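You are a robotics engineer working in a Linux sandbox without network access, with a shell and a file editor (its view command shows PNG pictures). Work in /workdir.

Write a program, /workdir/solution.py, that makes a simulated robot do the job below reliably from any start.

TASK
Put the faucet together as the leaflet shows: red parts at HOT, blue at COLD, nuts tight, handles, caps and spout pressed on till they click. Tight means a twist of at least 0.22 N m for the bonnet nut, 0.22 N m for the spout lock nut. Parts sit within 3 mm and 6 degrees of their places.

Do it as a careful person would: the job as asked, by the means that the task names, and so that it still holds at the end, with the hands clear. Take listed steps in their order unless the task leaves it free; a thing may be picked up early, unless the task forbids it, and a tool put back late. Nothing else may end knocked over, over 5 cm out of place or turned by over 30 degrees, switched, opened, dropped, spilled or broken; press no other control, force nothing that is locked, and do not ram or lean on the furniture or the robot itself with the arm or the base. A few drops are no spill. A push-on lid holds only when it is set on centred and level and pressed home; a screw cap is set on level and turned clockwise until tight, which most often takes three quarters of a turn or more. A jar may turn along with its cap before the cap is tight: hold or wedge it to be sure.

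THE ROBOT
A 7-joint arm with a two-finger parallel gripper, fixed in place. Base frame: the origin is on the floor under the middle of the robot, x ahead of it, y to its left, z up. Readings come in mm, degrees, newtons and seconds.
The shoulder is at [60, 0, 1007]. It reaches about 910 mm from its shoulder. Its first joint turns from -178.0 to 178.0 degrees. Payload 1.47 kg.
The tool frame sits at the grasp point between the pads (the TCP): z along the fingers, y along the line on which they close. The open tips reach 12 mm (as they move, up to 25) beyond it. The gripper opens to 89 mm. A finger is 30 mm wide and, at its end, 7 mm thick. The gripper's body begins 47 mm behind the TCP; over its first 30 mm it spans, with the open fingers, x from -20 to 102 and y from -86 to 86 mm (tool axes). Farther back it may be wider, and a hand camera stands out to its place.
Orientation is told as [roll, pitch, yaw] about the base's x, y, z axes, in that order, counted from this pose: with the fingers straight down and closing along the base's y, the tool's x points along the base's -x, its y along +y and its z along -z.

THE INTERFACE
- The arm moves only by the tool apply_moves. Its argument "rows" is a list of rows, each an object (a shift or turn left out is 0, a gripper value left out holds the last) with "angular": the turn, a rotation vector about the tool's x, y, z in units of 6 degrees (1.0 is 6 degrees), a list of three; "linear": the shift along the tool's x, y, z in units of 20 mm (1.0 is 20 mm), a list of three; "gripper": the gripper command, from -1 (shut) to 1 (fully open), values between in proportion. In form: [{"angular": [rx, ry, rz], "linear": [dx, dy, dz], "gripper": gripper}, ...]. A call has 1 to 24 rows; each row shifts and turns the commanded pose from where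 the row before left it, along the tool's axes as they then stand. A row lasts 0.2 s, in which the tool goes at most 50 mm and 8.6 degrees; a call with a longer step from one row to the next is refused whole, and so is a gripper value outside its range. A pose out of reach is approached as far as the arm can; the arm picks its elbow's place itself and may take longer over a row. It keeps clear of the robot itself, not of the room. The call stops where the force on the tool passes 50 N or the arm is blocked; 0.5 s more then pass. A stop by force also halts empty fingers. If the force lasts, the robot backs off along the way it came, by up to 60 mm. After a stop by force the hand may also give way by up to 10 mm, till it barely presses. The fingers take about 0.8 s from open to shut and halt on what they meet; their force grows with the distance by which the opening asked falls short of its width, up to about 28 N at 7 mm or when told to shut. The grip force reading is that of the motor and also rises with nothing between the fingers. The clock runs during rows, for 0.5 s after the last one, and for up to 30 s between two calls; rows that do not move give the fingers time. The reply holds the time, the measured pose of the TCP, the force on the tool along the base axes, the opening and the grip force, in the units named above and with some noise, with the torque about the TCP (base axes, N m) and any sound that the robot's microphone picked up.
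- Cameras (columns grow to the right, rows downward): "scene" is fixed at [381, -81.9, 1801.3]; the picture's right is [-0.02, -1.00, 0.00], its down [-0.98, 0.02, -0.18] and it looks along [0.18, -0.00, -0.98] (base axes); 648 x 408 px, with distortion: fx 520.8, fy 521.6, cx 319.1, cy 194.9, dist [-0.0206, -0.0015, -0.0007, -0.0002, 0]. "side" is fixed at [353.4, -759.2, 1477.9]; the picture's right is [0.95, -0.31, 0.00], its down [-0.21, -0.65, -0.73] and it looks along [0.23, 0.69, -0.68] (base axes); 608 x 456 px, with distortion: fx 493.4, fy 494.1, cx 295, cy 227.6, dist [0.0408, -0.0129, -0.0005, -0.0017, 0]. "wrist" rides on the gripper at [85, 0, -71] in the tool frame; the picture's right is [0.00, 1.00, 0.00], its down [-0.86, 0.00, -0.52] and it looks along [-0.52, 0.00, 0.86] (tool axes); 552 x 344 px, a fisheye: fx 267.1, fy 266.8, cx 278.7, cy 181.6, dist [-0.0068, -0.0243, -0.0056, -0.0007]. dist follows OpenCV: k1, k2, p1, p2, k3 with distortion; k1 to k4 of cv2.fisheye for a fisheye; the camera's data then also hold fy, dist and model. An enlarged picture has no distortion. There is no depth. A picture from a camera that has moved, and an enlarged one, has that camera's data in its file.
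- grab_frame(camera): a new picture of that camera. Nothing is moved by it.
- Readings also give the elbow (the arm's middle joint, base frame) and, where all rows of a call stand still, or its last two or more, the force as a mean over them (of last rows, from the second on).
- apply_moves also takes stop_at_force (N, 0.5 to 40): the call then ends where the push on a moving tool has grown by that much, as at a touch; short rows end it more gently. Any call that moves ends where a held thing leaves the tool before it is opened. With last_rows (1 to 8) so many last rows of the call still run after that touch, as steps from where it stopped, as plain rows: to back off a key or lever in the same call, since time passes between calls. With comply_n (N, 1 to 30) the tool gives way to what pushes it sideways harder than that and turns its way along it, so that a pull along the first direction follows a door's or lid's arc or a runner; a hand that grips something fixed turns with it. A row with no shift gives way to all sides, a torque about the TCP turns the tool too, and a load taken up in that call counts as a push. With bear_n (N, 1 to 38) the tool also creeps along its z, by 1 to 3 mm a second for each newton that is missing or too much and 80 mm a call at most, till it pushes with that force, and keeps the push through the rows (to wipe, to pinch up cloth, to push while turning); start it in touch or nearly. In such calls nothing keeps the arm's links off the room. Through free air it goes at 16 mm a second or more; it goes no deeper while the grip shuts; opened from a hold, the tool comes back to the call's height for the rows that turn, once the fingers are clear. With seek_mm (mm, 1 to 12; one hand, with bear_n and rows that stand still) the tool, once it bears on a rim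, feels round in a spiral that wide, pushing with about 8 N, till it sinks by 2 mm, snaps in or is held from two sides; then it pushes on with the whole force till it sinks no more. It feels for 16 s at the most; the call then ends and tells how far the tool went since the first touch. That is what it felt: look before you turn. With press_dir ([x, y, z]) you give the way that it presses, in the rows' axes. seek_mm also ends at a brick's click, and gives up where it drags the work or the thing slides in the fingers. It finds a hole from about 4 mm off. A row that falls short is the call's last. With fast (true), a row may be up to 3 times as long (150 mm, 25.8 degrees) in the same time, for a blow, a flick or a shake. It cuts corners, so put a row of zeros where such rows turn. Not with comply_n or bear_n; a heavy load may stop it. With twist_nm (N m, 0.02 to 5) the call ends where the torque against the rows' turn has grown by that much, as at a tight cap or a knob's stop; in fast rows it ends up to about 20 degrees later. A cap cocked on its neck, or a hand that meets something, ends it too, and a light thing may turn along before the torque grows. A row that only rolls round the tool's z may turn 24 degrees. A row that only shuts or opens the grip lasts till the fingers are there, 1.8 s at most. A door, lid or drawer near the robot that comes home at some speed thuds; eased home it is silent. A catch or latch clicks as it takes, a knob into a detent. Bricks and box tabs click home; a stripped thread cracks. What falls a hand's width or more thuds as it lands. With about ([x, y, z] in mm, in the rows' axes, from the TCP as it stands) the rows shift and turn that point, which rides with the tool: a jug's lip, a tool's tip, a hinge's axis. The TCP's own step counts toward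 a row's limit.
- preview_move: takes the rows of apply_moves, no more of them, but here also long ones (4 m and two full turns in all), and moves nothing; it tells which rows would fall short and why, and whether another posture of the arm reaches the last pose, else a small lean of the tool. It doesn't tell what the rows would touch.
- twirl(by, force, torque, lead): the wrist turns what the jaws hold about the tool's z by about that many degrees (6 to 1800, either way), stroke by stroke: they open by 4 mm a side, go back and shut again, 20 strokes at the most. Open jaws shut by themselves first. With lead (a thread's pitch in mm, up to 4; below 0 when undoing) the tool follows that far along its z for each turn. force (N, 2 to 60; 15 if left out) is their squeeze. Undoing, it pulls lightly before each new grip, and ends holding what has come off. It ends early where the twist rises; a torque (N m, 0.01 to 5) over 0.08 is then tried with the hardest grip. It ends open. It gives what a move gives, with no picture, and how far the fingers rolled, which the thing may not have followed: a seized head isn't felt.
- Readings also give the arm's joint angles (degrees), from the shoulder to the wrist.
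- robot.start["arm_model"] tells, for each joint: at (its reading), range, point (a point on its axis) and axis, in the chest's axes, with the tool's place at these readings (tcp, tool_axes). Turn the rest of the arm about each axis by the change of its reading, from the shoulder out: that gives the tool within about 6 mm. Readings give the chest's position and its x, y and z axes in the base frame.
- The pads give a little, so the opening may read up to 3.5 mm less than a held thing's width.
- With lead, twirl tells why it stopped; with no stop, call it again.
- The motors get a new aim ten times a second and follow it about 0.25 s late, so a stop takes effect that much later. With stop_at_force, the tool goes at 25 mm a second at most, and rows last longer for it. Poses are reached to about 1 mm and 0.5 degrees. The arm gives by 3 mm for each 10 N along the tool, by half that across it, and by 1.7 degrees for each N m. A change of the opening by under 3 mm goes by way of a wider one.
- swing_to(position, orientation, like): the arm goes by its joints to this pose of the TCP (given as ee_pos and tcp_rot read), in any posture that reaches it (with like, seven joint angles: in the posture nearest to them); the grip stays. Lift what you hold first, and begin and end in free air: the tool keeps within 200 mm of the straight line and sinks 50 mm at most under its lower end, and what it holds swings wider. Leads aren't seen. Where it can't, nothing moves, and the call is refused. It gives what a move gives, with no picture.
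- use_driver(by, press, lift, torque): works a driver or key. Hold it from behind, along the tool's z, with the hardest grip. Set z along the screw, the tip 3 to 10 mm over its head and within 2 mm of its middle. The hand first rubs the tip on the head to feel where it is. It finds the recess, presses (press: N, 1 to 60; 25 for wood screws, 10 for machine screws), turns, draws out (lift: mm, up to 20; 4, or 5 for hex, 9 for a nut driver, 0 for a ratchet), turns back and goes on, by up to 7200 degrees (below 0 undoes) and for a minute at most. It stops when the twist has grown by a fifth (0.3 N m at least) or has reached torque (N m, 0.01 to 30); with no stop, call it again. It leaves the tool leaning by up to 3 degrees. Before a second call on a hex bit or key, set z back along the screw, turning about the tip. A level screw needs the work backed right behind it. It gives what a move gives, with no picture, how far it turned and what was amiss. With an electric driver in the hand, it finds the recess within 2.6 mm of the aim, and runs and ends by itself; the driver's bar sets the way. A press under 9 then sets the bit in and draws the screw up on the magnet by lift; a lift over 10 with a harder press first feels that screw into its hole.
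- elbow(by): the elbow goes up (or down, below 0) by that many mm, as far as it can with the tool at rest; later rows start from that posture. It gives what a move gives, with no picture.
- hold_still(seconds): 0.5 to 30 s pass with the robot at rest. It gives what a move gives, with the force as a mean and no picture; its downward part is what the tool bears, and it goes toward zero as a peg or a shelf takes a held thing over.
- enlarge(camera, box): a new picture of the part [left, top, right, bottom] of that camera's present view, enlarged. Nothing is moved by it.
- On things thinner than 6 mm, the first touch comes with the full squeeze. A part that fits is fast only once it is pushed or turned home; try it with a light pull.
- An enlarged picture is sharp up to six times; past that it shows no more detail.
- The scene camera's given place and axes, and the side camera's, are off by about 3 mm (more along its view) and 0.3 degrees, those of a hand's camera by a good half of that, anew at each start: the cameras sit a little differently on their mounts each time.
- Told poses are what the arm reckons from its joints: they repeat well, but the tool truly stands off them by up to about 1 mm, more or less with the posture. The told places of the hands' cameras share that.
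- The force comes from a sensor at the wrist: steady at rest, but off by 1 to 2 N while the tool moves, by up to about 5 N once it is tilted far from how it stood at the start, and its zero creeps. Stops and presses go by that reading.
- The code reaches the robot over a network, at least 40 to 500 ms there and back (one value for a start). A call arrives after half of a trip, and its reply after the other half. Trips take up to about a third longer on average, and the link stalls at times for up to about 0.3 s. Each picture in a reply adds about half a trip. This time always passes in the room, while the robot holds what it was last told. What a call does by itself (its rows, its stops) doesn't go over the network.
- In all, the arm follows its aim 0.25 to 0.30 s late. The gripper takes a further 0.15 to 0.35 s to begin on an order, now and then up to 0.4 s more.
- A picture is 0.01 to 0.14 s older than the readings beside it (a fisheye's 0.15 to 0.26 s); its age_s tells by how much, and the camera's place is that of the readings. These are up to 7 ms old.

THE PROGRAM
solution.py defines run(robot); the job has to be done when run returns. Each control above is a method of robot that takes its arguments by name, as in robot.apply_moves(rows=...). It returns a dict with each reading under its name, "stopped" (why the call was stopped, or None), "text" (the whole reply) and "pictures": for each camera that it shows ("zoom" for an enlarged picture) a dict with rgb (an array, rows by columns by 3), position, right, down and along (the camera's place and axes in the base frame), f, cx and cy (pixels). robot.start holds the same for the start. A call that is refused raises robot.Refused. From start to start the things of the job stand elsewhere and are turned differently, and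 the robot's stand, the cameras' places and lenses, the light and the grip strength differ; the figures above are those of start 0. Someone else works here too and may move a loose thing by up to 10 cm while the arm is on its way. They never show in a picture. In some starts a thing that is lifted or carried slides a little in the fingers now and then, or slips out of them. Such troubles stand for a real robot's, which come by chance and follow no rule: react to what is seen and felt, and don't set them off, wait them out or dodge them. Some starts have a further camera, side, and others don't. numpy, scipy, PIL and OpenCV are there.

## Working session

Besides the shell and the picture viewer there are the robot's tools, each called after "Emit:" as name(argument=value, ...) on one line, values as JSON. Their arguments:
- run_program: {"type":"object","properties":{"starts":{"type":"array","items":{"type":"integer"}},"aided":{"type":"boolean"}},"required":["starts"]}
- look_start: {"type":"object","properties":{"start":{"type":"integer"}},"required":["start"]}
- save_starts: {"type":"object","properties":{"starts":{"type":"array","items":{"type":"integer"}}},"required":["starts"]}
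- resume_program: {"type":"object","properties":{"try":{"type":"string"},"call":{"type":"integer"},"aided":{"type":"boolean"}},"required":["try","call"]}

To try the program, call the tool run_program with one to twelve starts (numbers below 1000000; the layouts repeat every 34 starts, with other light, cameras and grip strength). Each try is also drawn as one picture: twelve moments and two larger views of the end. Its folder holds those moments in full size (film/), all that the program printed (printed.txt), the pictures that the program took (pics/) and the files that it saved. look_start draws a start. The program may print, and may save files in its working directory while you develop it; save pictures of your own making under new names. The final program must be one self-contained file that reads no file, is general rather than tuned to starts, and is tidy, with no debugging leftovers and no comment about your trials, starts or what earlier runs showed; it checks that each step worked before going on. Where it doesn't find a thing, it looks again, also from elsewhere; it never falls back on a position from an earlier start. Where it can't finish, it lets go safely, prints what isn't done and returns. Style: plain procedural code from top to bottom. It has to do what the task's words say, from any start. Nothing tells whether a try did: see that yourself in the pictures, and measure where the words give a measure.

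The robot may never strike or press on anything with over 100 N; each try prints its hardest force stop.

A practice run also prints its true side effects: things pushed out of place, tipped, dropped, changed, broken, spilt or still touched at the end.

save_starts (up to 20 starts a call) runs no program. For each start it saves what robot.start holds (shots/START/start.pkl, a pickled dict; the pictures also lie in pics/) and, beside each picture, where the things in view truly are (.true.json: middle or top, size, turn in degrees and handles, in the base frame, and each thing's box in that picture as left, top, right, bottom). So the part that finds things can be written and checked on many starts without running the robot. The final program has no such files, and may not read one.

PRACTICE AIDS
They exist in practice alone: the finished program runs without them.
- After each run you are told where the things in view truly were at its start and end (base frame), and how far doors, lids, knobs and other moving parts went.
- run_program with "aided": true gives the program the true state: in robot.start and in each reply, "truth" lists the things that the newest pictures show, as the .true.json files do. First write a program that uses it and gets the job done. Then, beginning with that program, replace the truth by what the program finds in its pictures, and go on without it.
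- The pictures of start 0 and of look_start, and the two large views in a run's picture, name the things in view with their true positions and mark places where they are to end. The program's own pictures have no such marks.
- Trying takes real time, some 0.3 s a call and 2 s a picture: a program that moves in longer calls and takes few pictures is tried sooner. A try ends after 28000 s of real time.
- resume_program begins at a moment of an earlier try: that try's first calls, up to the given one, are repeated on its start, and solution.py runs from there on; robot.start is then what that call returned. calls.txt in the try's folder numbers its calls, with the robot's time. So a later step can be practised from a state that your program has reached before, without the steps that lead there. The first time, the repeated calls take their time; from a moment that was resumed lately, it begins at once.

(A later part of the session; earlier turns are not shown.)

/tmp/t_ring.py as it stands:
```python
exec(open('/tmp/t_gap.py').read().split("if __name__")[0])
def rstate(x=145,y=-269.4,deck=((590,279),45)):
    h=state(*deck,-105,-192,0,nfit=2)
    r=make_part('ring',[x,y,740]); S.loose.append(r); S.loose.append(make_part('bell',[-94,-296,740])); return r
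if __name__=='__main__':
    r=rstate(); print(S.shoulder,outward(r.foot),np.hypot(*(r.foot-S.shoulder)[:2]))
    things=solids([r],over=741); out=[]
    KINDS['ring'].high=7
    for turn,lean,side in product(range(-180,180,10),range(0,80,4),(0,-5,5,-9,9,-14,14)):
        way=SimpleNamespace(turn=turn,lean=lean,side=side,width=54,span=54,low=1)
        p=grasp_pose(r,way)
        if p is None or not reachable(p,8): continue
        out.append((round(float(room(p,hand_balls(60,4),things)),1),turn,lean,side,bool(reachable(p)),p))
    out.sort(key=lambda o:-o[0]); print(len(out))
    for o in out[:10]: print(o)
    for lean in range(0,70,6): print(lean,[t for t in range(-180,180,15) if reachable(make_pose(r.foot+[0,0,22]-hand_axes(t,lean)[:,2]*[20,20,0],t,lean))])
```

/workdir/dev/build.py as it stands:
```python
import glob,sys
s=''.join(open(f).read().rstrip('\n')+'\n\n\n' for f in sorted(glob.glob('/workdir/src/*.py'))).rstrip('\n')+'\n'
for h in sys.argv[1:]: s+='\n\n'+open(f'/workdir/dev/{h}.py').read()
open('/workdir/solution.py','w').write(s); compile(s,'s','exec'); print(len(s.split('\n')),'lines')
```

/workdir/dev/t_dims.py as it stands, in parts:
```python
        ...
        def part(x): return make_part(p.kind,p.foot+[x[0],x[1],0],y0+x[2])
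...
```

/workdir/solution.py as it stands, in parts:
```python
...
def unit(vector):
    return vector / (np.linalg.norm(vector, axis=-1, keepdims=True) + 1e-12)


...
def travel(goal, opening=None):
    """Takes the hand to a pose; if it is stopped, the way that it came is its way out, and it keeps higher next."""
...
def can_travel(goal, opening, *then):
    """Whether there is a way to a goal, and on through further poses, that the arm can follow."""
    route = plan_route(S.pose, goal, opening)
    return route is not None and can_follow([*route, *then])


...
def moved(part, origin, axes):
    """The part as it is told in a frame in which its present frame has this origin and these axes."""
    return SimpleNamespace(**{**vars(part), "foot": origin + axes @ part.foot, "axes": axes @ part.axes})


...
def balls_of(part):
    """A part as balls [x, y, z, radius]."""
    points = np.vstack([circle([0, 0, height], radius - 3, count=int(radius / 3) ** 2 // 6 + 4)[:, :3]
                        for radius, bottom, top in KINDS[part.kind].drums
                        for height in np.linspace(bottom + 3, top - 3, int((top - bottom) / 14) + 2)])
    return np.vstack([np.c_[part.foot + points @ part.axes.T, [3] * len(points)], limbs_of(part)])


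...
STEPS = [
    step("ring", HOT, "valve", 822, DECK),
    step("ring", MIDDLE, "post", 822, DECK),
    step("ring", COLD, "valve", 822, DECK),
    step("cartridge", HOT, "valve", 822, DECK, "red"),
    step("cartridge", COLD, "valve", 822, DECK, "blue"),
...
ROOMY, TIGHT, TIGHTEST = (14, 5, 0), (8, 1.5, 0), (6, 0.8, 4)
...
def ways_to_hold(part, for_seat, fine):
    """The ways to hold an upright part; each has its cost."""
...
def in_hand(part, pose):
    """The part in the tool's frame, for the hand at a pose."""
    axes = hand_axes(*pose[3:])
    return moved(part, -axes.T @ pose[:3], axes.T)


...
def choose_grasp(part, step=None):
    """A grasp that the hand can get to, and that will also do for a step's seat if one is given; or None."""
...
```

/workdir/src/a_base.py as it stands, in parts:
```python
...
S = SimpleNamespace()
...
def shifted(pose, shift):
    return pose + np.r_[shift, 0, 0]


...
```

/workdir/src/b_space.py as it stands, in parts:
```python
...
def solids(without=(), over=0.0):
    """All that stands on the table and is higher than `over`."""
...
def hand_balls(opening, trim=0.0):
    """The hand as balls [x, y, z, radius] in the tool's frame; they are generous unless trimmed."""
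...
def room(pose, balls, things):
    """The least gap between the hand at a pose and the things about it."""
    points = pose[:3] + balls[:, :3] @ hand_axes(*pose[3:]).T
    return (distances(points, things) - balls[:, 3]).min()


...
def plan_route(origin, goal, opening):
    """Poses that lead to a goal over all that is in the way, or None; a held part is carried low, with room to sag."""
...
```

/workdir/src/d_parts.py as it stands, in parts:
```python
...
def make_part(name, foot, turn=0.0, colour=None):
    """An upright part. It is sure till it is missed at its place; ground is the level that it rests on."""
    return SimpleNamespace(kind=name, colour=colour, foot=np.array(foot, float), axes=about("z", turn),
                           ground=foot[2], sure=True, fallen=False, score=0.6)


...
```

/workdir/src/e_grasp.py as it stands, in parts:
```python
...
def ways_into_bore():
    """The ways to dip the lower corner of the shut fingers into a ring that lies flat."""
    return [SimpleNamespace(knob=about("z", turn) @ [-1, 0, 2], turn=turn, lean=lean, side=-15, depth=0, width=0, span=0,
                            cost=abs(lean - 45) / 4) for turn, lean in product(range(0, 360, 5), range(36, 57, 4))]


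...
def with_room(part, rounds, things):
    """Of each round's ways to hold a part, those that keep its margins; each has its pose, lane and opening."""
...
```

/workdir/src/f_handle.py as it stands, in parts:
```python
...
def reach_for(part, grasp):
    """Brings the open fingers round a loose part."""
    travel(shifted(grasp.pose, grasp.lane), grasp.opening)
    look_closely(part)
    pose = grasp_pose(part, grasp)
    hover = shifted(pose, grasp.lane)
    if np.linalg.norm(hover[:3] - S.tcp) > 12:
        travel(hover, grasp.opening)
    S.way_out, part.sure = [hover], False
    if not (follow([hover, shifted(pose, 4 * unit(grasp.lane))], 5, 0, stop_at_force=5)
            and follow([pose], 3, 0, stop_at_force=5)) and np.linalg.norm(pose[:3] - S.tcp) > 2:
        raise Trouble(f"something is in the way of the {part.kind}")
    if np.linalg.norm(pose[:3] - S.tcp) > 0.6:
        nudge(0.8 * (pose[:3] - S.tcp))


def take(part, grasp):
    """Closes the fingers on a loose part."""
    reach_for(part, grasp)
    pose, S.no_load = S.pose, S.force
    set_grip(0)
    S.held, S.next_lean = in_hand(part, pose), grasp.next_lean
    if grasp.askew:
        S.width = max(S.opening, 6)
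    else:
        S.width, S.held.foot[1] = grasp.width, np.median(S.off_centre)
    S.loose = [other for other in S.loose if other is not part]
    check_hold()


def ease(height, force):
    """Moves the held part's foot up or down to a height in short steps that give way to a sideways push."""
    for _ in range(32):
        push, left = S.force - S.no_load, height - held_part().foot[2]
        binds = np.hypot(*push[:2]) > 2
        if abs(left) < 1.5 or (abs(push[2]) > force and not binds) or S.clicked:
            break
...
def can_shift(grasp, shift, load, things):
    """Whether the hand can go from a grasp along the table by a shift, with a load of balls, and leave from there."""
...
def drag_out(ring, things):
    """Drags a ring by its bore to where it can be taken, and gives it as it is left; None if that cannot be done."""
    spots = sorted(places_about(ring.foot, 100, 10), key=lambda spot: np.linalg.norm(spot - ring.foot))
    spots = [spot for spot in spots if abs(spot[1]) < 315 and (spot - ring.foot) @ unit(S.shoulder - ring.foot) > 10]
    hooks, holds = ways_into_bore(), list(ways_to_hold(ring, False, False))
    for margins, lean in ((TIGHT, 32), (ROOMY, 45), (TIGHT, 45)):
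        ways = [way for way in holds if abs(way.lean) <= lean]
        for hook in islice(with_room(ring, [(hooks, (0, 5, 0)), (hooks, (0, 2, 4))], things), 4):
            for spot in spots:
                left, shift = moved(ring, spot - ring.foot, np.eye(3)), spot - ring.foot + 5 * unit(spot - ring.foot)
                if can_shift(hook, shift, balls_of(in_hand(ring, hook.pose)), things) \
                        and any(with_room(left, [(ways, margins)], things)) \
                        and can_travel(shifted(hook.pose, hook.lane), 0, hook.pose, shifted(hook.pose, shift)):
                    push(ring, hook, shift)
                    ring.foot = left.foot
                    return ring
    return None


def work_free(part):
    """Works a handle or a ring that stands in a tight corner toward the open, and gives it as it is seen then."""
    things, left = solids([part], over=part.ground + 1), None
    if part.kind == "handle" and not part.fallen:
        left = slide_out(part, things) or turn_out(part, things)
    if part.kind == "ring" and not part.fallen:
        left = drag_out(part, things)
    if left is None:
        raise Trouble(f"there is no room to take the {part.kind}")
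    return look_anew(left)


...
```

Emit:
run_program(starts=[33,67,101], aided=true)

```text
start 33: the program ran to its end; ended at 312 s after 175 calls; force stops 0; side effects: none; picture: runs/082_start33/film.png
truly, at the start (base frame, mm): base ring middle [316.0, 261.0, 744.0], turned -31.0 degrees; base ring middle [590.0, 0.0, 744.0], turned 88.0 degrees; base ring middle [883.0, 191.0, 744.0], turned -64.0 degrees; red cartridge middle [230.0, 298.0, 771.0], turned 124.0 degrees; tall trim bell middle [314.0, 408.0, 757.0], turned 41.0 degrees; blue cartridge middle [260.0, 381.0, 771.0], turned -173.0 degrees; tall trim bell middle [733.0, 3.0, 757.0], turned -121.0 degrees; low spout collar middle [496.0, 159.0, 751.0], turned -55.0 degrees; lift rod middle [456.0, 499.0, 805.0], turned -45.0 degrees; bonnet nut middle [422.0, 202.0, 751.0], turned 97.0 degrees; cross handle middle [407.0, 347.0, 753.0], turned 21.0 degrees; red index cap middle [468.0, 288.0, 747.0], turned -137.0 degrees; bonnet nut middle [549.0, 108.0, 751.0], turned 137.0 degrees; cross handle middle [665.0, 82.0, 753.0], turned -135.0 degrees; blue index cap middle [599.0, 134.0, 747.0], turned 25.0 degrees; spout lock nut middle [512.0, 248.0, 746.0], turned 0.0 degrees
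truly, at the end (base frame, mm): base ring middle [519.0, 350.0, 802.0], turned -39.0 degrees; base ring middle [590.0, 280.0, 802.0], turned 116.0 degrees; base ring middle [661.0, 207.0, 802.0], turned -56.0 degrees; red cartridge middle [230.0, 298.0, 771.0], turned 124.0 degrees; tall trim bell middle [314.0, 408.0, 757.0], turned 41.0 degrees; blue cartridge middle [260.0, 381.0, 771.0], turned -173.0 degrees; tall trim bell middle [733.0, 3.0, 757.0], turned -121.0 degrees; low spout collar middle [496.0, 159.0, 751.0], turned -55.0 degrees; lift rod middle [456.0, 499.0, 805.0], turned -45.0 degrees; bonnet nut middle [422.0, 202.0, 751.0], turned 97.0 degrees; cross handle middle [407.0, 347.0, 753.0], turned 21.0 degrees; red index cap middle [468.0, 288.0, 747.0], turned -137.0 degrees; bonnet nut middle [549.0, 108.0, 751.0], turned 137.0 degrees; cross handle middle [665.0, 82.0, 753.0], turned -135.0 degrees; blue index cap middle [599.0, 134.0, 747.0], turned 25.0 degrees; spout lock nut middle [512.0, 248.0, 746.0], turned 0.0 degrees
fitted 3 [('spout', array([  54. , -249.6,  747.4]), 0)]

start 67: the program ran to its end; ended at 209 s after 113 calls; force stops 0; side effects: none; picture: runs/082_start67/film.png
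truly, at the start (base frame, mm): base ring middle [316.0, 261.0, 744.0], turned -31.0 degrees; base ring middle [590.0, 0.0, 744.0], turned 88.0 degrees; base ring middle [883.0, 191.0, 744.0], turned -64.0 degrees; red cartridge middle [230.0, 298.0, 771.0], turned 124.0 degrees; tall trim bell middle [314.0, 408.0, 757.0], turned 41.0 degrees; blue cartridge middle [260.0, 381.0, 771.0], turned -173.0 degrees; tall trim bell middle [733.0, 3.0, 757.0], turned -121.0 degrees; low spout collar middle [496.0, 159.0, 751.0], turned -55.0 degrees; lift rod middle [456.0, 499.0, 805.0], turned -45.0 degrees; bonnet nut middle [422.0, 202.0, 751.0], turned 97.0 degrees; cross handle middle [407.0, 347.0, 753.0], turned 21.0 degrees; red index cap middle [468.0, 288.0, 747.0], turned -137.0 degrees; bonnet nut middle [549.0, 108.0, 751.0], turned 137.0 degrees; cross handle middle [665.0, 82.0, 753.0], turned -135.0 degrees; blue index cap middle [599.0, 134.0, 747.0], turned 25.0 degrees; spout lock nut middle [512.0, 248.0, 746.0], turned 0.0 degrees
truly, at the end (base frame, mm): base ring middle [518.0, 351.0, 802.0], turned -38.0 degrees; base ring middle [590.0, 279.0, 802.0], turned 116.0 degrees; base ring middle [883.0, 191.0, 744.0], turned -64.0 degrees; red cartridge middle [230.0, 298.0, 771.0], turned 124.0 degrees; tall trim bell middle [314.0, 408.0, 757.0], turned 41.0 degrees; blue cartridge middle [260.0, 381.0, 771.0], turned -173.0 degrees; tall trim bell middle [733.0, 3.0, 757.0], turned -121.0 degrees; low spout collar middle [496.0, 159.0, 751.0], turned -55.0 degrees; lift rod middle [456.0, 499.0, 805.0], turned -45.0 degrees; bonnet nut middle [422.0, 202.0, 751.0], turned 97.0 degrees; cross handle middle [407.0, 347.0, 753.0], turned 21.0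 degrees; red index cap middle [468.0, 288.0, 747.0], turned -137.0 degrees; bonnet nut middle [549.0, 108.0, 751.0], turned 137.0 degrees; cross handle middle [665.0, 82.0, 753.0], turned -135.0 degrees; blue index cap middle [599.0, 134.0, 747.0], turned 25.0 degrees; spout lock nut middle [512.0, 248.0, 746.0], turned 0.0 degrees
ring at COLD: there is no room to take the ring
ring at COLD: there is no room to take the ring
fitted 2 [('spout', array([ -0.8,   1.2, 827.8]), -36)]

start 101: the program ran to its end; ended at 179 s after 118 calls; force stops 0; side effects: none; picture: runs/082_start101/film.png
truly, at the start (base frame, mm): base ring middle [316.0, 261.0, 744.0], turned -31.0 degrees; base ring middle [590.0, -1.0, 744.0], turned 88.0 degrees; base ring middle [883.0, 191.0, 744.0], turned -64.0 degrees; red cartridge middle [230.0, 298.0, 771.0], turned 124.0 degrees; tall trim bell middle [314.0, 408.0, 757.0], turned 41.0 degrees; blue cartridge middle [260.0, 381.0, 771.0], turned -173.0 degrees; tall trim bell middle [733.0, 3.0, 757.0], turned -121.0 degrees; low spout collar middle [496.0, 159.0, 751.0], turned -56.0 degrees; lift rod middle [456.0, 499.0, 805.0], turned -45.0 degrees; bonnet nut middle [422.0, 201.0, 751.0], turned 97.0 degrees; cross handle middle [407.0, 347.0, 753.0], turned 21.0 degrees; red index cap middle [468.0, 288.0, 747.0], turned -137.0 degrees; bonnet nut middle [549.0, 108.0, 751.0], turned 137.0 degrees; cross handle middle [665.0, 82.0, 753.0], turned -135.0 degrees; blue index cap middle [599.0, 134.0, 747.0], turned 25.0 degrees; spout lock nut middle [512.0, 248.0, 746.0], turned 0.0 degrees
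truly, at the end (base frame, mm): base ring middle [519.0, 351.0, 802.0], turned -40.0 degrees; base ring middle [590.0, 280.0, 802.0], turned 116.0 degrees; base ring middle [883.0, 191.0, 744.0], turned -64.0 degrees; red cartridge middle [230.0, 298.0, 771.0], turned 124.0 degrees; tall trim bell middle [314.0, 408.0, 757.0], turned 41.0 degrees; blue cartridge middle [260.0, 381.0, 771.0], turned -173.0 degrees; tall trim bell middle [733.0, 3.0, 757.0], turned -121.0 degrees; low spout collar middle [496.0, 159.0, 751.0], turned -56.0 degrees; lift rod middle [456.0, 499.0, 805.0], turned -45.0 degrees; bonnet nut middle [422.0, 201.0, 751.0], turned 97.0 degrees; cross handle middle [407.0, 347.0, 753.0], turned 21.0 degrees; red index cap middle [468.0, 288.0, 747.0], turned -137.0 degrees; bonnet nut middle [549.0, 108.0, 751.0], turned 137.0 degrees; cross handle middle [665.0, 82.0, 753.0], turned -135.0 degrees; blue index cap middle [599.0, 134.0, 747.0], turned 25.0 degrees; spout lock nut middle [512.0, 248.0, 746.0], turned 0.0 degrees
ring at COLD: no free way for the hand
ring at COLD: there is no room to take the ring
fitted 2 [('spout', array([  0.1,   1. , 829.3]), -35)]
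```

```bash
cd /workdir; for s in 33 67 101; do echo "=== $s"; sed -n '/STEP ring at COLD/,$p' runs/082_start$s/log.txt | grep -v "lower\|finds" | cut -c1-190; grep survey runs/082_start$s/log.txt | head -1 | grep -o "('ring'[^)]*)"; done; sed -n '/^def with_room/,/^def seat_heading/p' src/e_grasp.py; sed -n '/^def can_shift/,/^def push/p' src/f_handle.py; sed -n '/^def plan_route/,/^def travel/p' src/b_space.py; cat /tmp/t_ring4.py
```

```text
=== 33
   152  == STEP ring at COLD real 124 calls 75
   152   reach ring [ 143.  -269.3  740. ] facing 0 pose [ 131.6 -268.3  769.2   -0.    52. ] side -15 open 0 depth 0
   189     fit 22 look_closely ring at [ 143.5 -269.4  740. ] d [ 0.5 -0.   0. ] rot [0. 0. 0.] share 0.86 n 76
   215   identify 23  ring mid [ 103.  -279.3  744. ] tilt 0 facing 0 under 740.0 score 0.93 ->  ring mid [ 103.1 -281.4  744. ] tilt 0 facing 6 under 740.0 score 0.83 14s
   215   pick ring [ 103.1 -281.4  740. ] pose [ 100.  -279.9  768.2   -9.2   32. ] side -8 slack 14
   221     fit 24 look_closely ring at [ 103.  -280.8  740. ] d [-0.1  0.6  0. ] rot [0. 0. 0.] share 0.92 n 76
   229   picked open 52.7 grip 27.9 held [-12.    1.   25.5] j [-1.7, 73.4, 21.6, 48.3, -5.1, 32.5, -32.7]
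   239     fit 25 fitted ring at [ -32.3 -100.4  835.2] d [ 0.3 -0.5  0.7] rot [0.  0.4 0. ] share 0.81 n 75
   239     fit 26 measure_mate valve at [  -0.5 -100.9  798. ] d [-0.5  0.7  0. ] rot [0. 0. 0.] share 1.00 n 44
   243    settle miss [ 0.2  0.2  1.5  0.2 -0.3] pose [  -4.2 -100.3  851.9   -0.9   31.5]
   249     fit 27 seen_on_mate ring at [  -1.3 -100.4  797.9] d [-1.3  1.2 -0.1] rot [0. 0. 0.] share 0.71 n 76
   249   pick spout [  0.    1.1 829. ] pose [-13.   11.3 947.1 -34.7  24. ] side 0 slack 14
   252     fit 28 look_closely spout at [ -0.8   2.1 829. ] d [ 0.2 -0.   0. ] rot [0.  0.  0.3] share 0.82 n 104
   259   picked open 20.8 grip 27.5 held [-33.1   0.9 115.1] j [2.6, 9.9, 28.3, 117.6, -23.4, 32.5, 36.4]
   273    ease left 0.1 push [-0.4  0.4 -3.1]
   284     fit 29 fitted spout at [  56.5 -251.1  792.2] d [1.1 0.7 0.7] rot [-0.5  1.3  0. ] share 0.92 n 60
   284     fit 30 fitted spout at [  56.5 -251.1  792. ] d [-0.3  0.7 -0. ] rot [-0.5 -0.4 -0. ] share 0.90 n 60
   284     fit 31 fitted spout at [  56.7 -251.   796.4] d [-0.   0.6  0.2] rot [-0.5  0.3  0. ] share 0.82 n 60
   284     fit 32 fitted spout at [  56.5 -251.1  792.2] d [1.5 0.7 0.8] rot [-0.5  1.5  0. ] share 0.92 n 61
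   284     fit 33 fitted spout at [  52.9 -250.8  792.4] d [ 0.1  0.4 -0.2] rot [-0.2 -0.5 -0. ] share 0.64 n 59
   290    settle miss [ 0.6  0.1  0.1 -0.1  0.4] pose [  38.  -249.   899.7   -0.1   22.5]
   306    ease left -7.6 push [-1.   1.1 12.9]
   312     fit 34 seen_on_mate spout at [  54.  -249.6  747.4] d [ 0.3  0.1 -0.6] rot [0.  0.  0.1] share 0.93 n 102
('ring', [-207, 181, 740], 0.95)
('ring', [143, -269, 740], 0.93)
('ring', [-199, -196, 740], 0.9)
=== 67
   159  == STEP ring at COLD real 128 calls 73
   159  !! install Trouble there is no room to take the ring | pose [  10.6    7.4 1015.    42.5  -12.1] open 88.7
   208  survey [('rod', [59, 250, 744], 0.6), ('collar', [-152, -18, 740], 0.98), ('lock nut', [-78, 33, 740], 0.98), ('cap', [-96, -109, 740], 0.97), ('ring', [145, -269, 740], 0.95), ('cap
   208  == STEP ring at COLD real 597 calls 82
   208  !! install Trouble there is no room to take the ring | pose [  -0.  -218.1 1016.9  -34.5   17.9] open 88.7
('ring', [145, -269, 740], 0.95)
('ring', [-207, 180, 740], 0.95)
('ring', [-198, -197, 740], 0.92)
=== 101
   150  == STEP ring at COLD real 124 calls 73
   150   reach ring [ 145.4 -270.3  740. ] facing 0 pose [ 135.9 -269.5  769.8    0.    48. ] side -15 open 0 depth 0
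   159     fit 18 look_closely ring at [ 145.  -269.1  740. ] d [0.6 0.2 0. ] rot [0. 0. 0.] share 0.91 n 76
   159  !! reach_for Trouble no free way for the hand | pose [  76.  -257.5  848.2  -11.8   24.1] open 88.8
   179  survey [('rod', [59, 250, 744], 0.6), ('collar', [-152, -18, 740], 0.98), ('lock nut', [-78, 33, 740], 0.97), ('cap', [-97, -108, 740], 0.97), ('ring', [145, -269, 740], 0.95), ('cap
   179  == STEP ring at COLD real 147 calls 84
   179  !! install Trouble there is no room to take the ring | pose [   0.2 -217.7 1017.   -34.6   18. ] open 88.8
('ring', [145, -270, 740], 0.95)
('ring', [-207, 181, 740], 0.95)
('ring', [-198, -198, 740], 0.92)
def with_room(part, rounds, things):
    """Of each round's ways to hold a part, those that keep its margins; each has its pose, lane and opening."""
    rise = 60 if part.fallen else {"spout": 48, "rod": 68}.get(part.kind, max(68 - KINDS[part.kind].low, 40))
    for ways, (slack, gap, trim) in rounds:
        options = [(way, grasp_pose(part, way)) for way in ways]
        options = [(way, pose) for way, pose in options
                   if pose is not None and reachable(pose) and (is_roomy(pose) or not part.fallen)]
        options.sort(key=lambda option: option[0].cost + turning_cost(option[1]))
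        hands = {span: hand_balls(span + slack, trim) for span in {way.span for way, _ in options}}
        for way, pose in options:
            balls, along = hands[way.span], hand_axes(*pose[3:])[:, 2]
            if room(pose, balls, things) < gap:
                continue
            lanes = [(rise * UP, balls)]
            if way.lean and part.kind in LOOKS:
                lanes.append((along * rise / along[2], np.vstack([balls, balls_of(in_hand(part, pose))])))
            for lane, bulk in lanes:
                if lane_is_free(pose, lane, bulk, things, gap):
                    yield SimpleNamespace(**vars(way), pose=pose, lane=lane, opening=way.span + slack)
                    break


def seat_heading(held, width, step, liked=0, without=()):
def can_shift(grasp, shift, load, things):
    """Whether the hand can go from a grasp along the table by a shift, with a load of balls, and leave from there."""
    hand, end = hand_balls(grasp.opening, 4), shifted(grasp.pose, shift)
    balls = np.vstack([hand, load])
    least = min(room(grasp.pose, balls, things) - 0.5, 1)
    return all(room(pose, balls, things) > least for pose in steps_between(grasp.pose, end, 7)) \
        and lane_is_free(end, grasp.lane, hand, things, 0.5)


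def push(part, grasp, shift):
def plan_route(origin, goal, opening):
    """Poses that lead to a goal over all that is in the way, or None; a held part is carried low, with room to sag."""
    openings = np.linspace(S.opening, opening, int(abs(opening - S.opening) / 30) + 2)
    balls, things = np.vstack([hand_balls(width) for width in openings[bool(S.held):]]), solids()
    if S.held:
        balls = np.vstack([balls, balls_of(S.held)])
    else:
        things = np.vstack([things, np.float32(block(-900, 900, -900, 900, TABLE + 58))])
    start = out_from_under(origin, balls)
    for gap, manner in product((10, 5), ("lowest", "drawn in") if S.held else ("straight", "drawn in", "lowest")):
        raised = things + np.float32([0, 0, 0, 0, 0, 0, (12 * bool(S.held) + S.caution) * (gap == 10), 0])

        def least_height(pose):
            return max(clear_height(pose, balls, raised, gap), 0 if S.held else pose[2])

        track = [start, drawn_in(start), drawn_in(goal), goal] if manner == "drawn in" else [start, goal]
        if manner == "lowest":
            track = cheapest_track(start, goal, least_height)
        poses = np.vstack([start] + [steps_between(a, b, 22 if S.held else 36) for a, b in zip(track, track[1:])])
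        between = [least_height((a + b) / 2) for a, b in zip(poses, poses[1:])]
        poses[:, 2] = maximum_filter1d([least_height(pose) for pose in poses], 3)
        poses[:, 2] = np.max([poses[:, 2], between + [0], [0] + between], axis=0)
        poses[0, 2], poses[-1, 2] = max(poses[0, 2], start[2]), max(poses[-1, 2], goal[2])
        plumb = np.vstack([steps_between(start, poses[0], 10), steps_between(goal, poses[-1], 10)])
        if all(reachable(pose, 5) for pose in poses[len(poses) // 8:]) and \
                all(room(pose, balls, solids()) > min(room(start, balls, solids()) - 2, 0) for pose in plumb):
            route = [origin, start, *poses, goal]
            return [b for a, b in zip(route, route[1:]) if np.abs(b - a).max() > 0.5] or [goal]
    return None


def travel(goal, opening=None):
exec(open('/tmp/t_ring.py').read().split("if __name__=='__main__':\n    r=")[0])
r=rstate(); S.homes={'spout':np.array([55,-250,748.]),'rod':np.array([60,250,744.])}
t=time.time(); print('bars',spout_bars(STEPS[2]),time.time()-t)
g=choose_grasp(S.loose[1],WAITING); print('park grasp',g and g.pose)
S.loose[1]=make_part('spout',[0,0,826],-35)
print('plain',choose_grasp(r))
def push(p,g,shift): print('push',g.pose,g.lane,shift)
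t=time.time(); left=drag_out(r,solids([r],over=741)); print(left and left.foot,time.time()-t)
for aim in (STEPS[2],None):
    g=choose_grasp(r,aim); print(g and (g.pose,g.side,g.opening,g.lane))
g=choose_grasp(S.loose[1],way_home('spout')); print('back',g and g.pose)
```

```bash
cd /workdir; cat > /tmp/t_ring5.py <<'E'
import sys
exec(open('/tmp/t_ring.py').read().split("if __name__=='__main__':\n    r=")[0])
r=rstate(); S.homes={'spout':np.array([55,-250,748.]),'rod':np.array([60,250,744.])}
r.foot[:2]=float(sys.argv[1]),float(sys.argv[2])
S.loose[1]=make_part('spout',[0,1,828],-36)
things=solids([r],over=741)
hooks=ways_into_bore()
for m in ((0,5,0),(0,2,4),(0,0.5,4)):
    t=time.time(); hs=list(islice(with_room(r,[(hooks,m)],things),8))
    print(sys.argv[1:],m,[(round(h.pose[3]),h.lean,round(room(h.pose,hand_balls(0,4),things),1),bool(plan_route(S.pose,shifted(h.pose,h.lane),0))) for h in hs],round(time.time()-t,1))
E
for a in "143 -269.3" "145 -269" "146 -270"; do timeout 25 python3 /tmp/t_ring5.py $a > /tmp/o_${a// /_}.txt 2>&1 & done; wait; cat /tmp/o_14*.txt; sed -n '/def rstate/,/return/p' /tmp/t_ring.py; sed -n '/^def reachable/,/^def /p;/^def solids/,/^def /p;/^def can_follow/,/^def /p' src/*.py; for s in 33 67 101; do grep -i "leaflet" runs/082_start$s/log.txt | head -2 | cut -c1-200; done
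```

```text
['143', '-269.3'] (0, 5, 0) [] 0.1
['143', '-269.3'] (0, 2, 4) [(-5, 48, np.float64(3.2), False), (0, 48, np.float64(6.8), True), (-5, 52, np.float64(4.8), True), (0, 52, np.float64(8.1), True), (-5, 56, np.float64(4.5), True), (0, 56, np.float64(4.9), True), (5, 56, np.float64(4.9), True)] 3.8
['143', '-269.3'] (0, 0.5, 4) [(-5, 44, np.float64(1.2), False), (-5, 48, np.float64(3.2), False), (0, 48, np.float64(6.8), True), (-10, 52, np.float64(1.3), False), (-5, 52, np.float64(4.8), True), (0, 52, np.float64(8.1), True), (-10, 56, np.float64(1.3), False), (-5, 56, np.float64(4.5), True)] 11.6
['145', '-269'] (0, 5, 0) [] 0.1
['145', '-269'] (0, 2, 4) [(0, 48, np.float64(5.0), True), (-5, 52, np.float64(3.3), False), (0, 52, np.float64(6.8), True), (-5, 56, np.float64(2.9), False), (0, 56, np.float64(5.0), True), (5, 56, np.float64(5.1), True)] 6.2
['145', '-269'] (0, 0.5, 4) [(-5, 48, np.float64(1.5), False), (0, 48, np.float64(5.0), True), (-5, 52, np.float64(3.3), False), (0, 52, np.float64(6.8), True), (-10, 56, np.float64(1.0), False), (-5, 56, np.float64(2.9), False), (0, 56, np.float64(5.0), True), (5, 56, np.float64(5.1), True)] 9.8
['146', '-270'] (0, 5, 0) [] 0.1
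['146', '-270'] (0, 2, 4) [(-5, 52, np.float64(2.4), False), (0, 52, np.float64(6.0), True), (-5, 56, np.float64(2.1), True), (0, 56, np.float64(5.1), True), (5, 56, np.float64(5.3), True)] 3.2
['146', '-270'] (0, 0.5, 4) [(-5, 48, np.float64(0.6), False), (-5, 52, np.float64(2.4), False), (0, 52, np.float64(6.0), True), (-5, 56, np.float64(2.1), True), (0, 56, np.float64(5.1), True), (5, 56, np.float64(5.3), True)] 7.2
def rstate(x=145,y=-269.4,deck=((590,279),45)):
    h=state(*deck,-105,-192,0,nfit=2)
    r=make_part('ring',[x,y,740]); S.loose.append(r); S.loose.append(make_part('bell',[-94,-296,740])); return r
def can_follow(poses):
    """Whether the arm gets through these poses from the posture that it is in."""
    some = [poses[k] for k in np.unique(np.linspace(0, len(poses) - 1, 24).round().astype(int))]
    return "fall short" not in listen(S.robot.preview_move(rows=rows_through(some, 180)))["text"]


def swing(pose):
def solids_of(part):
    """A part as balls, or as columns and balls if it is upright."""
    drums, balls = ([], balls_of(part)) if part.axes[2, 2] < 0.98 else (KINDS[part.kind].drums, limbs_of(part))
    return [column(part.foot, radius, part.foot[2] + top, part.foot[2] + bottom) for radius, bottom, top in drums] + \
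        [[x, y, 0, 0, 0, z, z, radius] for x, y, z, radius in balls]


def solids(without=(), over=0.0):
def reachable(pose, leeway=0):
    """Whether the arm gets to a pose without stretching fully or winding up its wrist."""
    along = hand_axes(*pose[3:])[:, 2]
    wrist = pose[:3] - 247 * along - S.shoulder
    ahead = wrist @ along
    span = np.hypot(ahead, np.linalg.norm(wrist - ahead * along) - 76)
    return span < 636 + leeway and np.hypot(*wrist[:2]) > 170 and abs(pose[3] - outward(pose)) < 160


def clear_height(pose, balls, things, gap):
```

```bash
cd /workdir; python3 - <<'E'
p='/workdir/src/f_handle.py'
s=open(p).read()
a=s.index("    hooks, holds = ways_into_bore(), list(ways_to_hold(ring, False, False))")
b=s.index("def work_free(part):")
s=s[:a]+'''    set_grip(0)
    hooks = [hook for hook in islice(with_room(ring, [(ways_into_bore(), (0, 3, 4))], things), 10)
             if can_travel(shifted(hook.pose, hook.lane), 0, hook.pose)]
    hooks.sort(key=lambda hook: -room(hook.pose, hand_balls(0, 4), things))
    holds = list(ways_to_hold(ring, False, False))
    for (margins, lean), spot in product(((TIGHT, 32), (ROOMY, 45), (TIGHT, 45)), spots):
        left, shift = moved(ring, spot - ring.foot, np.eye(3)), spot - ring.foot + 5 * unit(spot - ring.foot)
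        hook = next((hook for hook in hooks if can_shift(hook, shift, balls_of(in_hand(ring, hook.pose)), things)), None)
        if hook and any(with_room(left, [([way for way in holds if abs(way.lean) <= lean], margins)], things)):
            push(ring, hook, shift)
            ring.foot = left.foot
            return ring
    return None


'''+s[b:]
old="""    if np.linalg.norm(hover[:3] - S.tcp) > 12:
        travel(hover, grasp.opening)
    S.way_out, part.sure = [hover], False"""
new="""    if not grasp.opening:
        set_grip(0)
    if np.linalg.norm(hover[:3] - S.tcp) > 12:
        travel(hover, grasp.opening)
    S.way_out, part.sure = [hover], False"""
assert s.count(old)==1
open(p,'w').write(s.replace(old,new))
E
python3 dev/build.py; python3 -m pyflakes solution.py 2>&1 | head; sed -n '/^def set_grip/,/^def /p' solution.py
cat > /tmp/t_ring6.py <<'E'
import sys
exec(open('/tmp/t_ring.py').read().split("if __name__=='__main__':\n    r=")[0])
r=rstate(); S.homes={'spout':np.array([55,-250,748.]),'rod':np.array([60,250,744.])}
r.foot[:2]=float(sys.argv[1]),float(sys.argv[2])
S.loose[1]=make_part('spout',[0,1,828],-36)
def set_grip(w): S.opening=w
def push(p,g,shift): print('push',g.pose.round(1),g.lane.round(),shift.round(1))
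t=time.time(); left=drag_out(r,solids([r],over=741)); print(sys.argv[1:],left and left.foot,round(time.time()-t,1))
S.opening=88
g=choose_grasp(r,STEPS[2]); print(g and (g.pose.round(1),g.side,g.opening))
E
head -5 /tmp/t_ring.py | cut -c1-200
for a in "143 -269.3" "145 -269" "146 -270" "145.4 -270.5"; do timeout 30 python3 /tmp/t_ring6.py $a > /tmp/p_${a// /_}.txt 2>&1 & done; wait; cat /tmp/p_14*.txt
```

```text
2242 lines
python3.13: No module named pyflakes
def set_grip(opening):
    send([{"gripper": grip_value(opening)}])


def nudge(shift, **options):
exec(open('/tmp/t_gap.py').read().split("if __name__")[0])
def rstate(x=145,y=-269.4,deck=((590,279),45)):
    h=state(*deck,-105,-192,0,nfit=2)
    r=make_part('ring',[x,y,740]); S.loose.append(r); S.loose.append(make_part('bell',[-94,-296,740])); return r
if __name__=='__main__':
push [ 131.6 -269.3  769.2    0.    52. ] [ 0.  0. 67.] [-44.9 -11.2   0. ]
['143', '-269.3'] [ 103.  -279.3  740. ] 1.3
(array([  99.8, -278.4,  768.2,  -15. ,   32. ]), -8, 68)
push [ 134.  -270.5  769.2    0.    52. ] [ 0.  0. 67.] [-44.9 -11.2   0. ]
['145.4', '-270.5'] [ 105.4 -280.5  740. ] 1.2
(array([ 102.2, -279.6,  768.2,  -15. ,   32. ]), -8, 68)
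push [ 133.6 -269.   769.2    0.    52. ] [ 0.  0. 67.] [-44.9 -11.2   0. ]
['145', '-269'] [ 105. -279.  740.] 1.2
(array([  98.4, -277.2,  768.1,  -15. ,   42. ]), -8, 68)
push [ 134.6 -270.   769.2    0.    52. ] [ 0.  0. 67.] [-44.9 -11.2   0. ]
['146', '-270'] [ 106. -280.  740.] 1.2
(array([  99.4, -278.2,  768.1,  -15. ,   42. ]), -8, 68)
```

```bash
cd /workdir; for s in 135 169 96 99 88 91 186; do echo -n "$s:"; ls -d runs/*_start$s 2>/dev/null | wc -l; done; grep -c "_pickle\|_L\.\|_restore" solution.py; python3 -c "import ast;ast.parse(open('solution.py').read());import solution;print('ok')"; cp solution.py /tmp/solution_083.py
```

```text
135:0
169:0
96:0
99:0
88:0
91:0
186:0
0
ok
```

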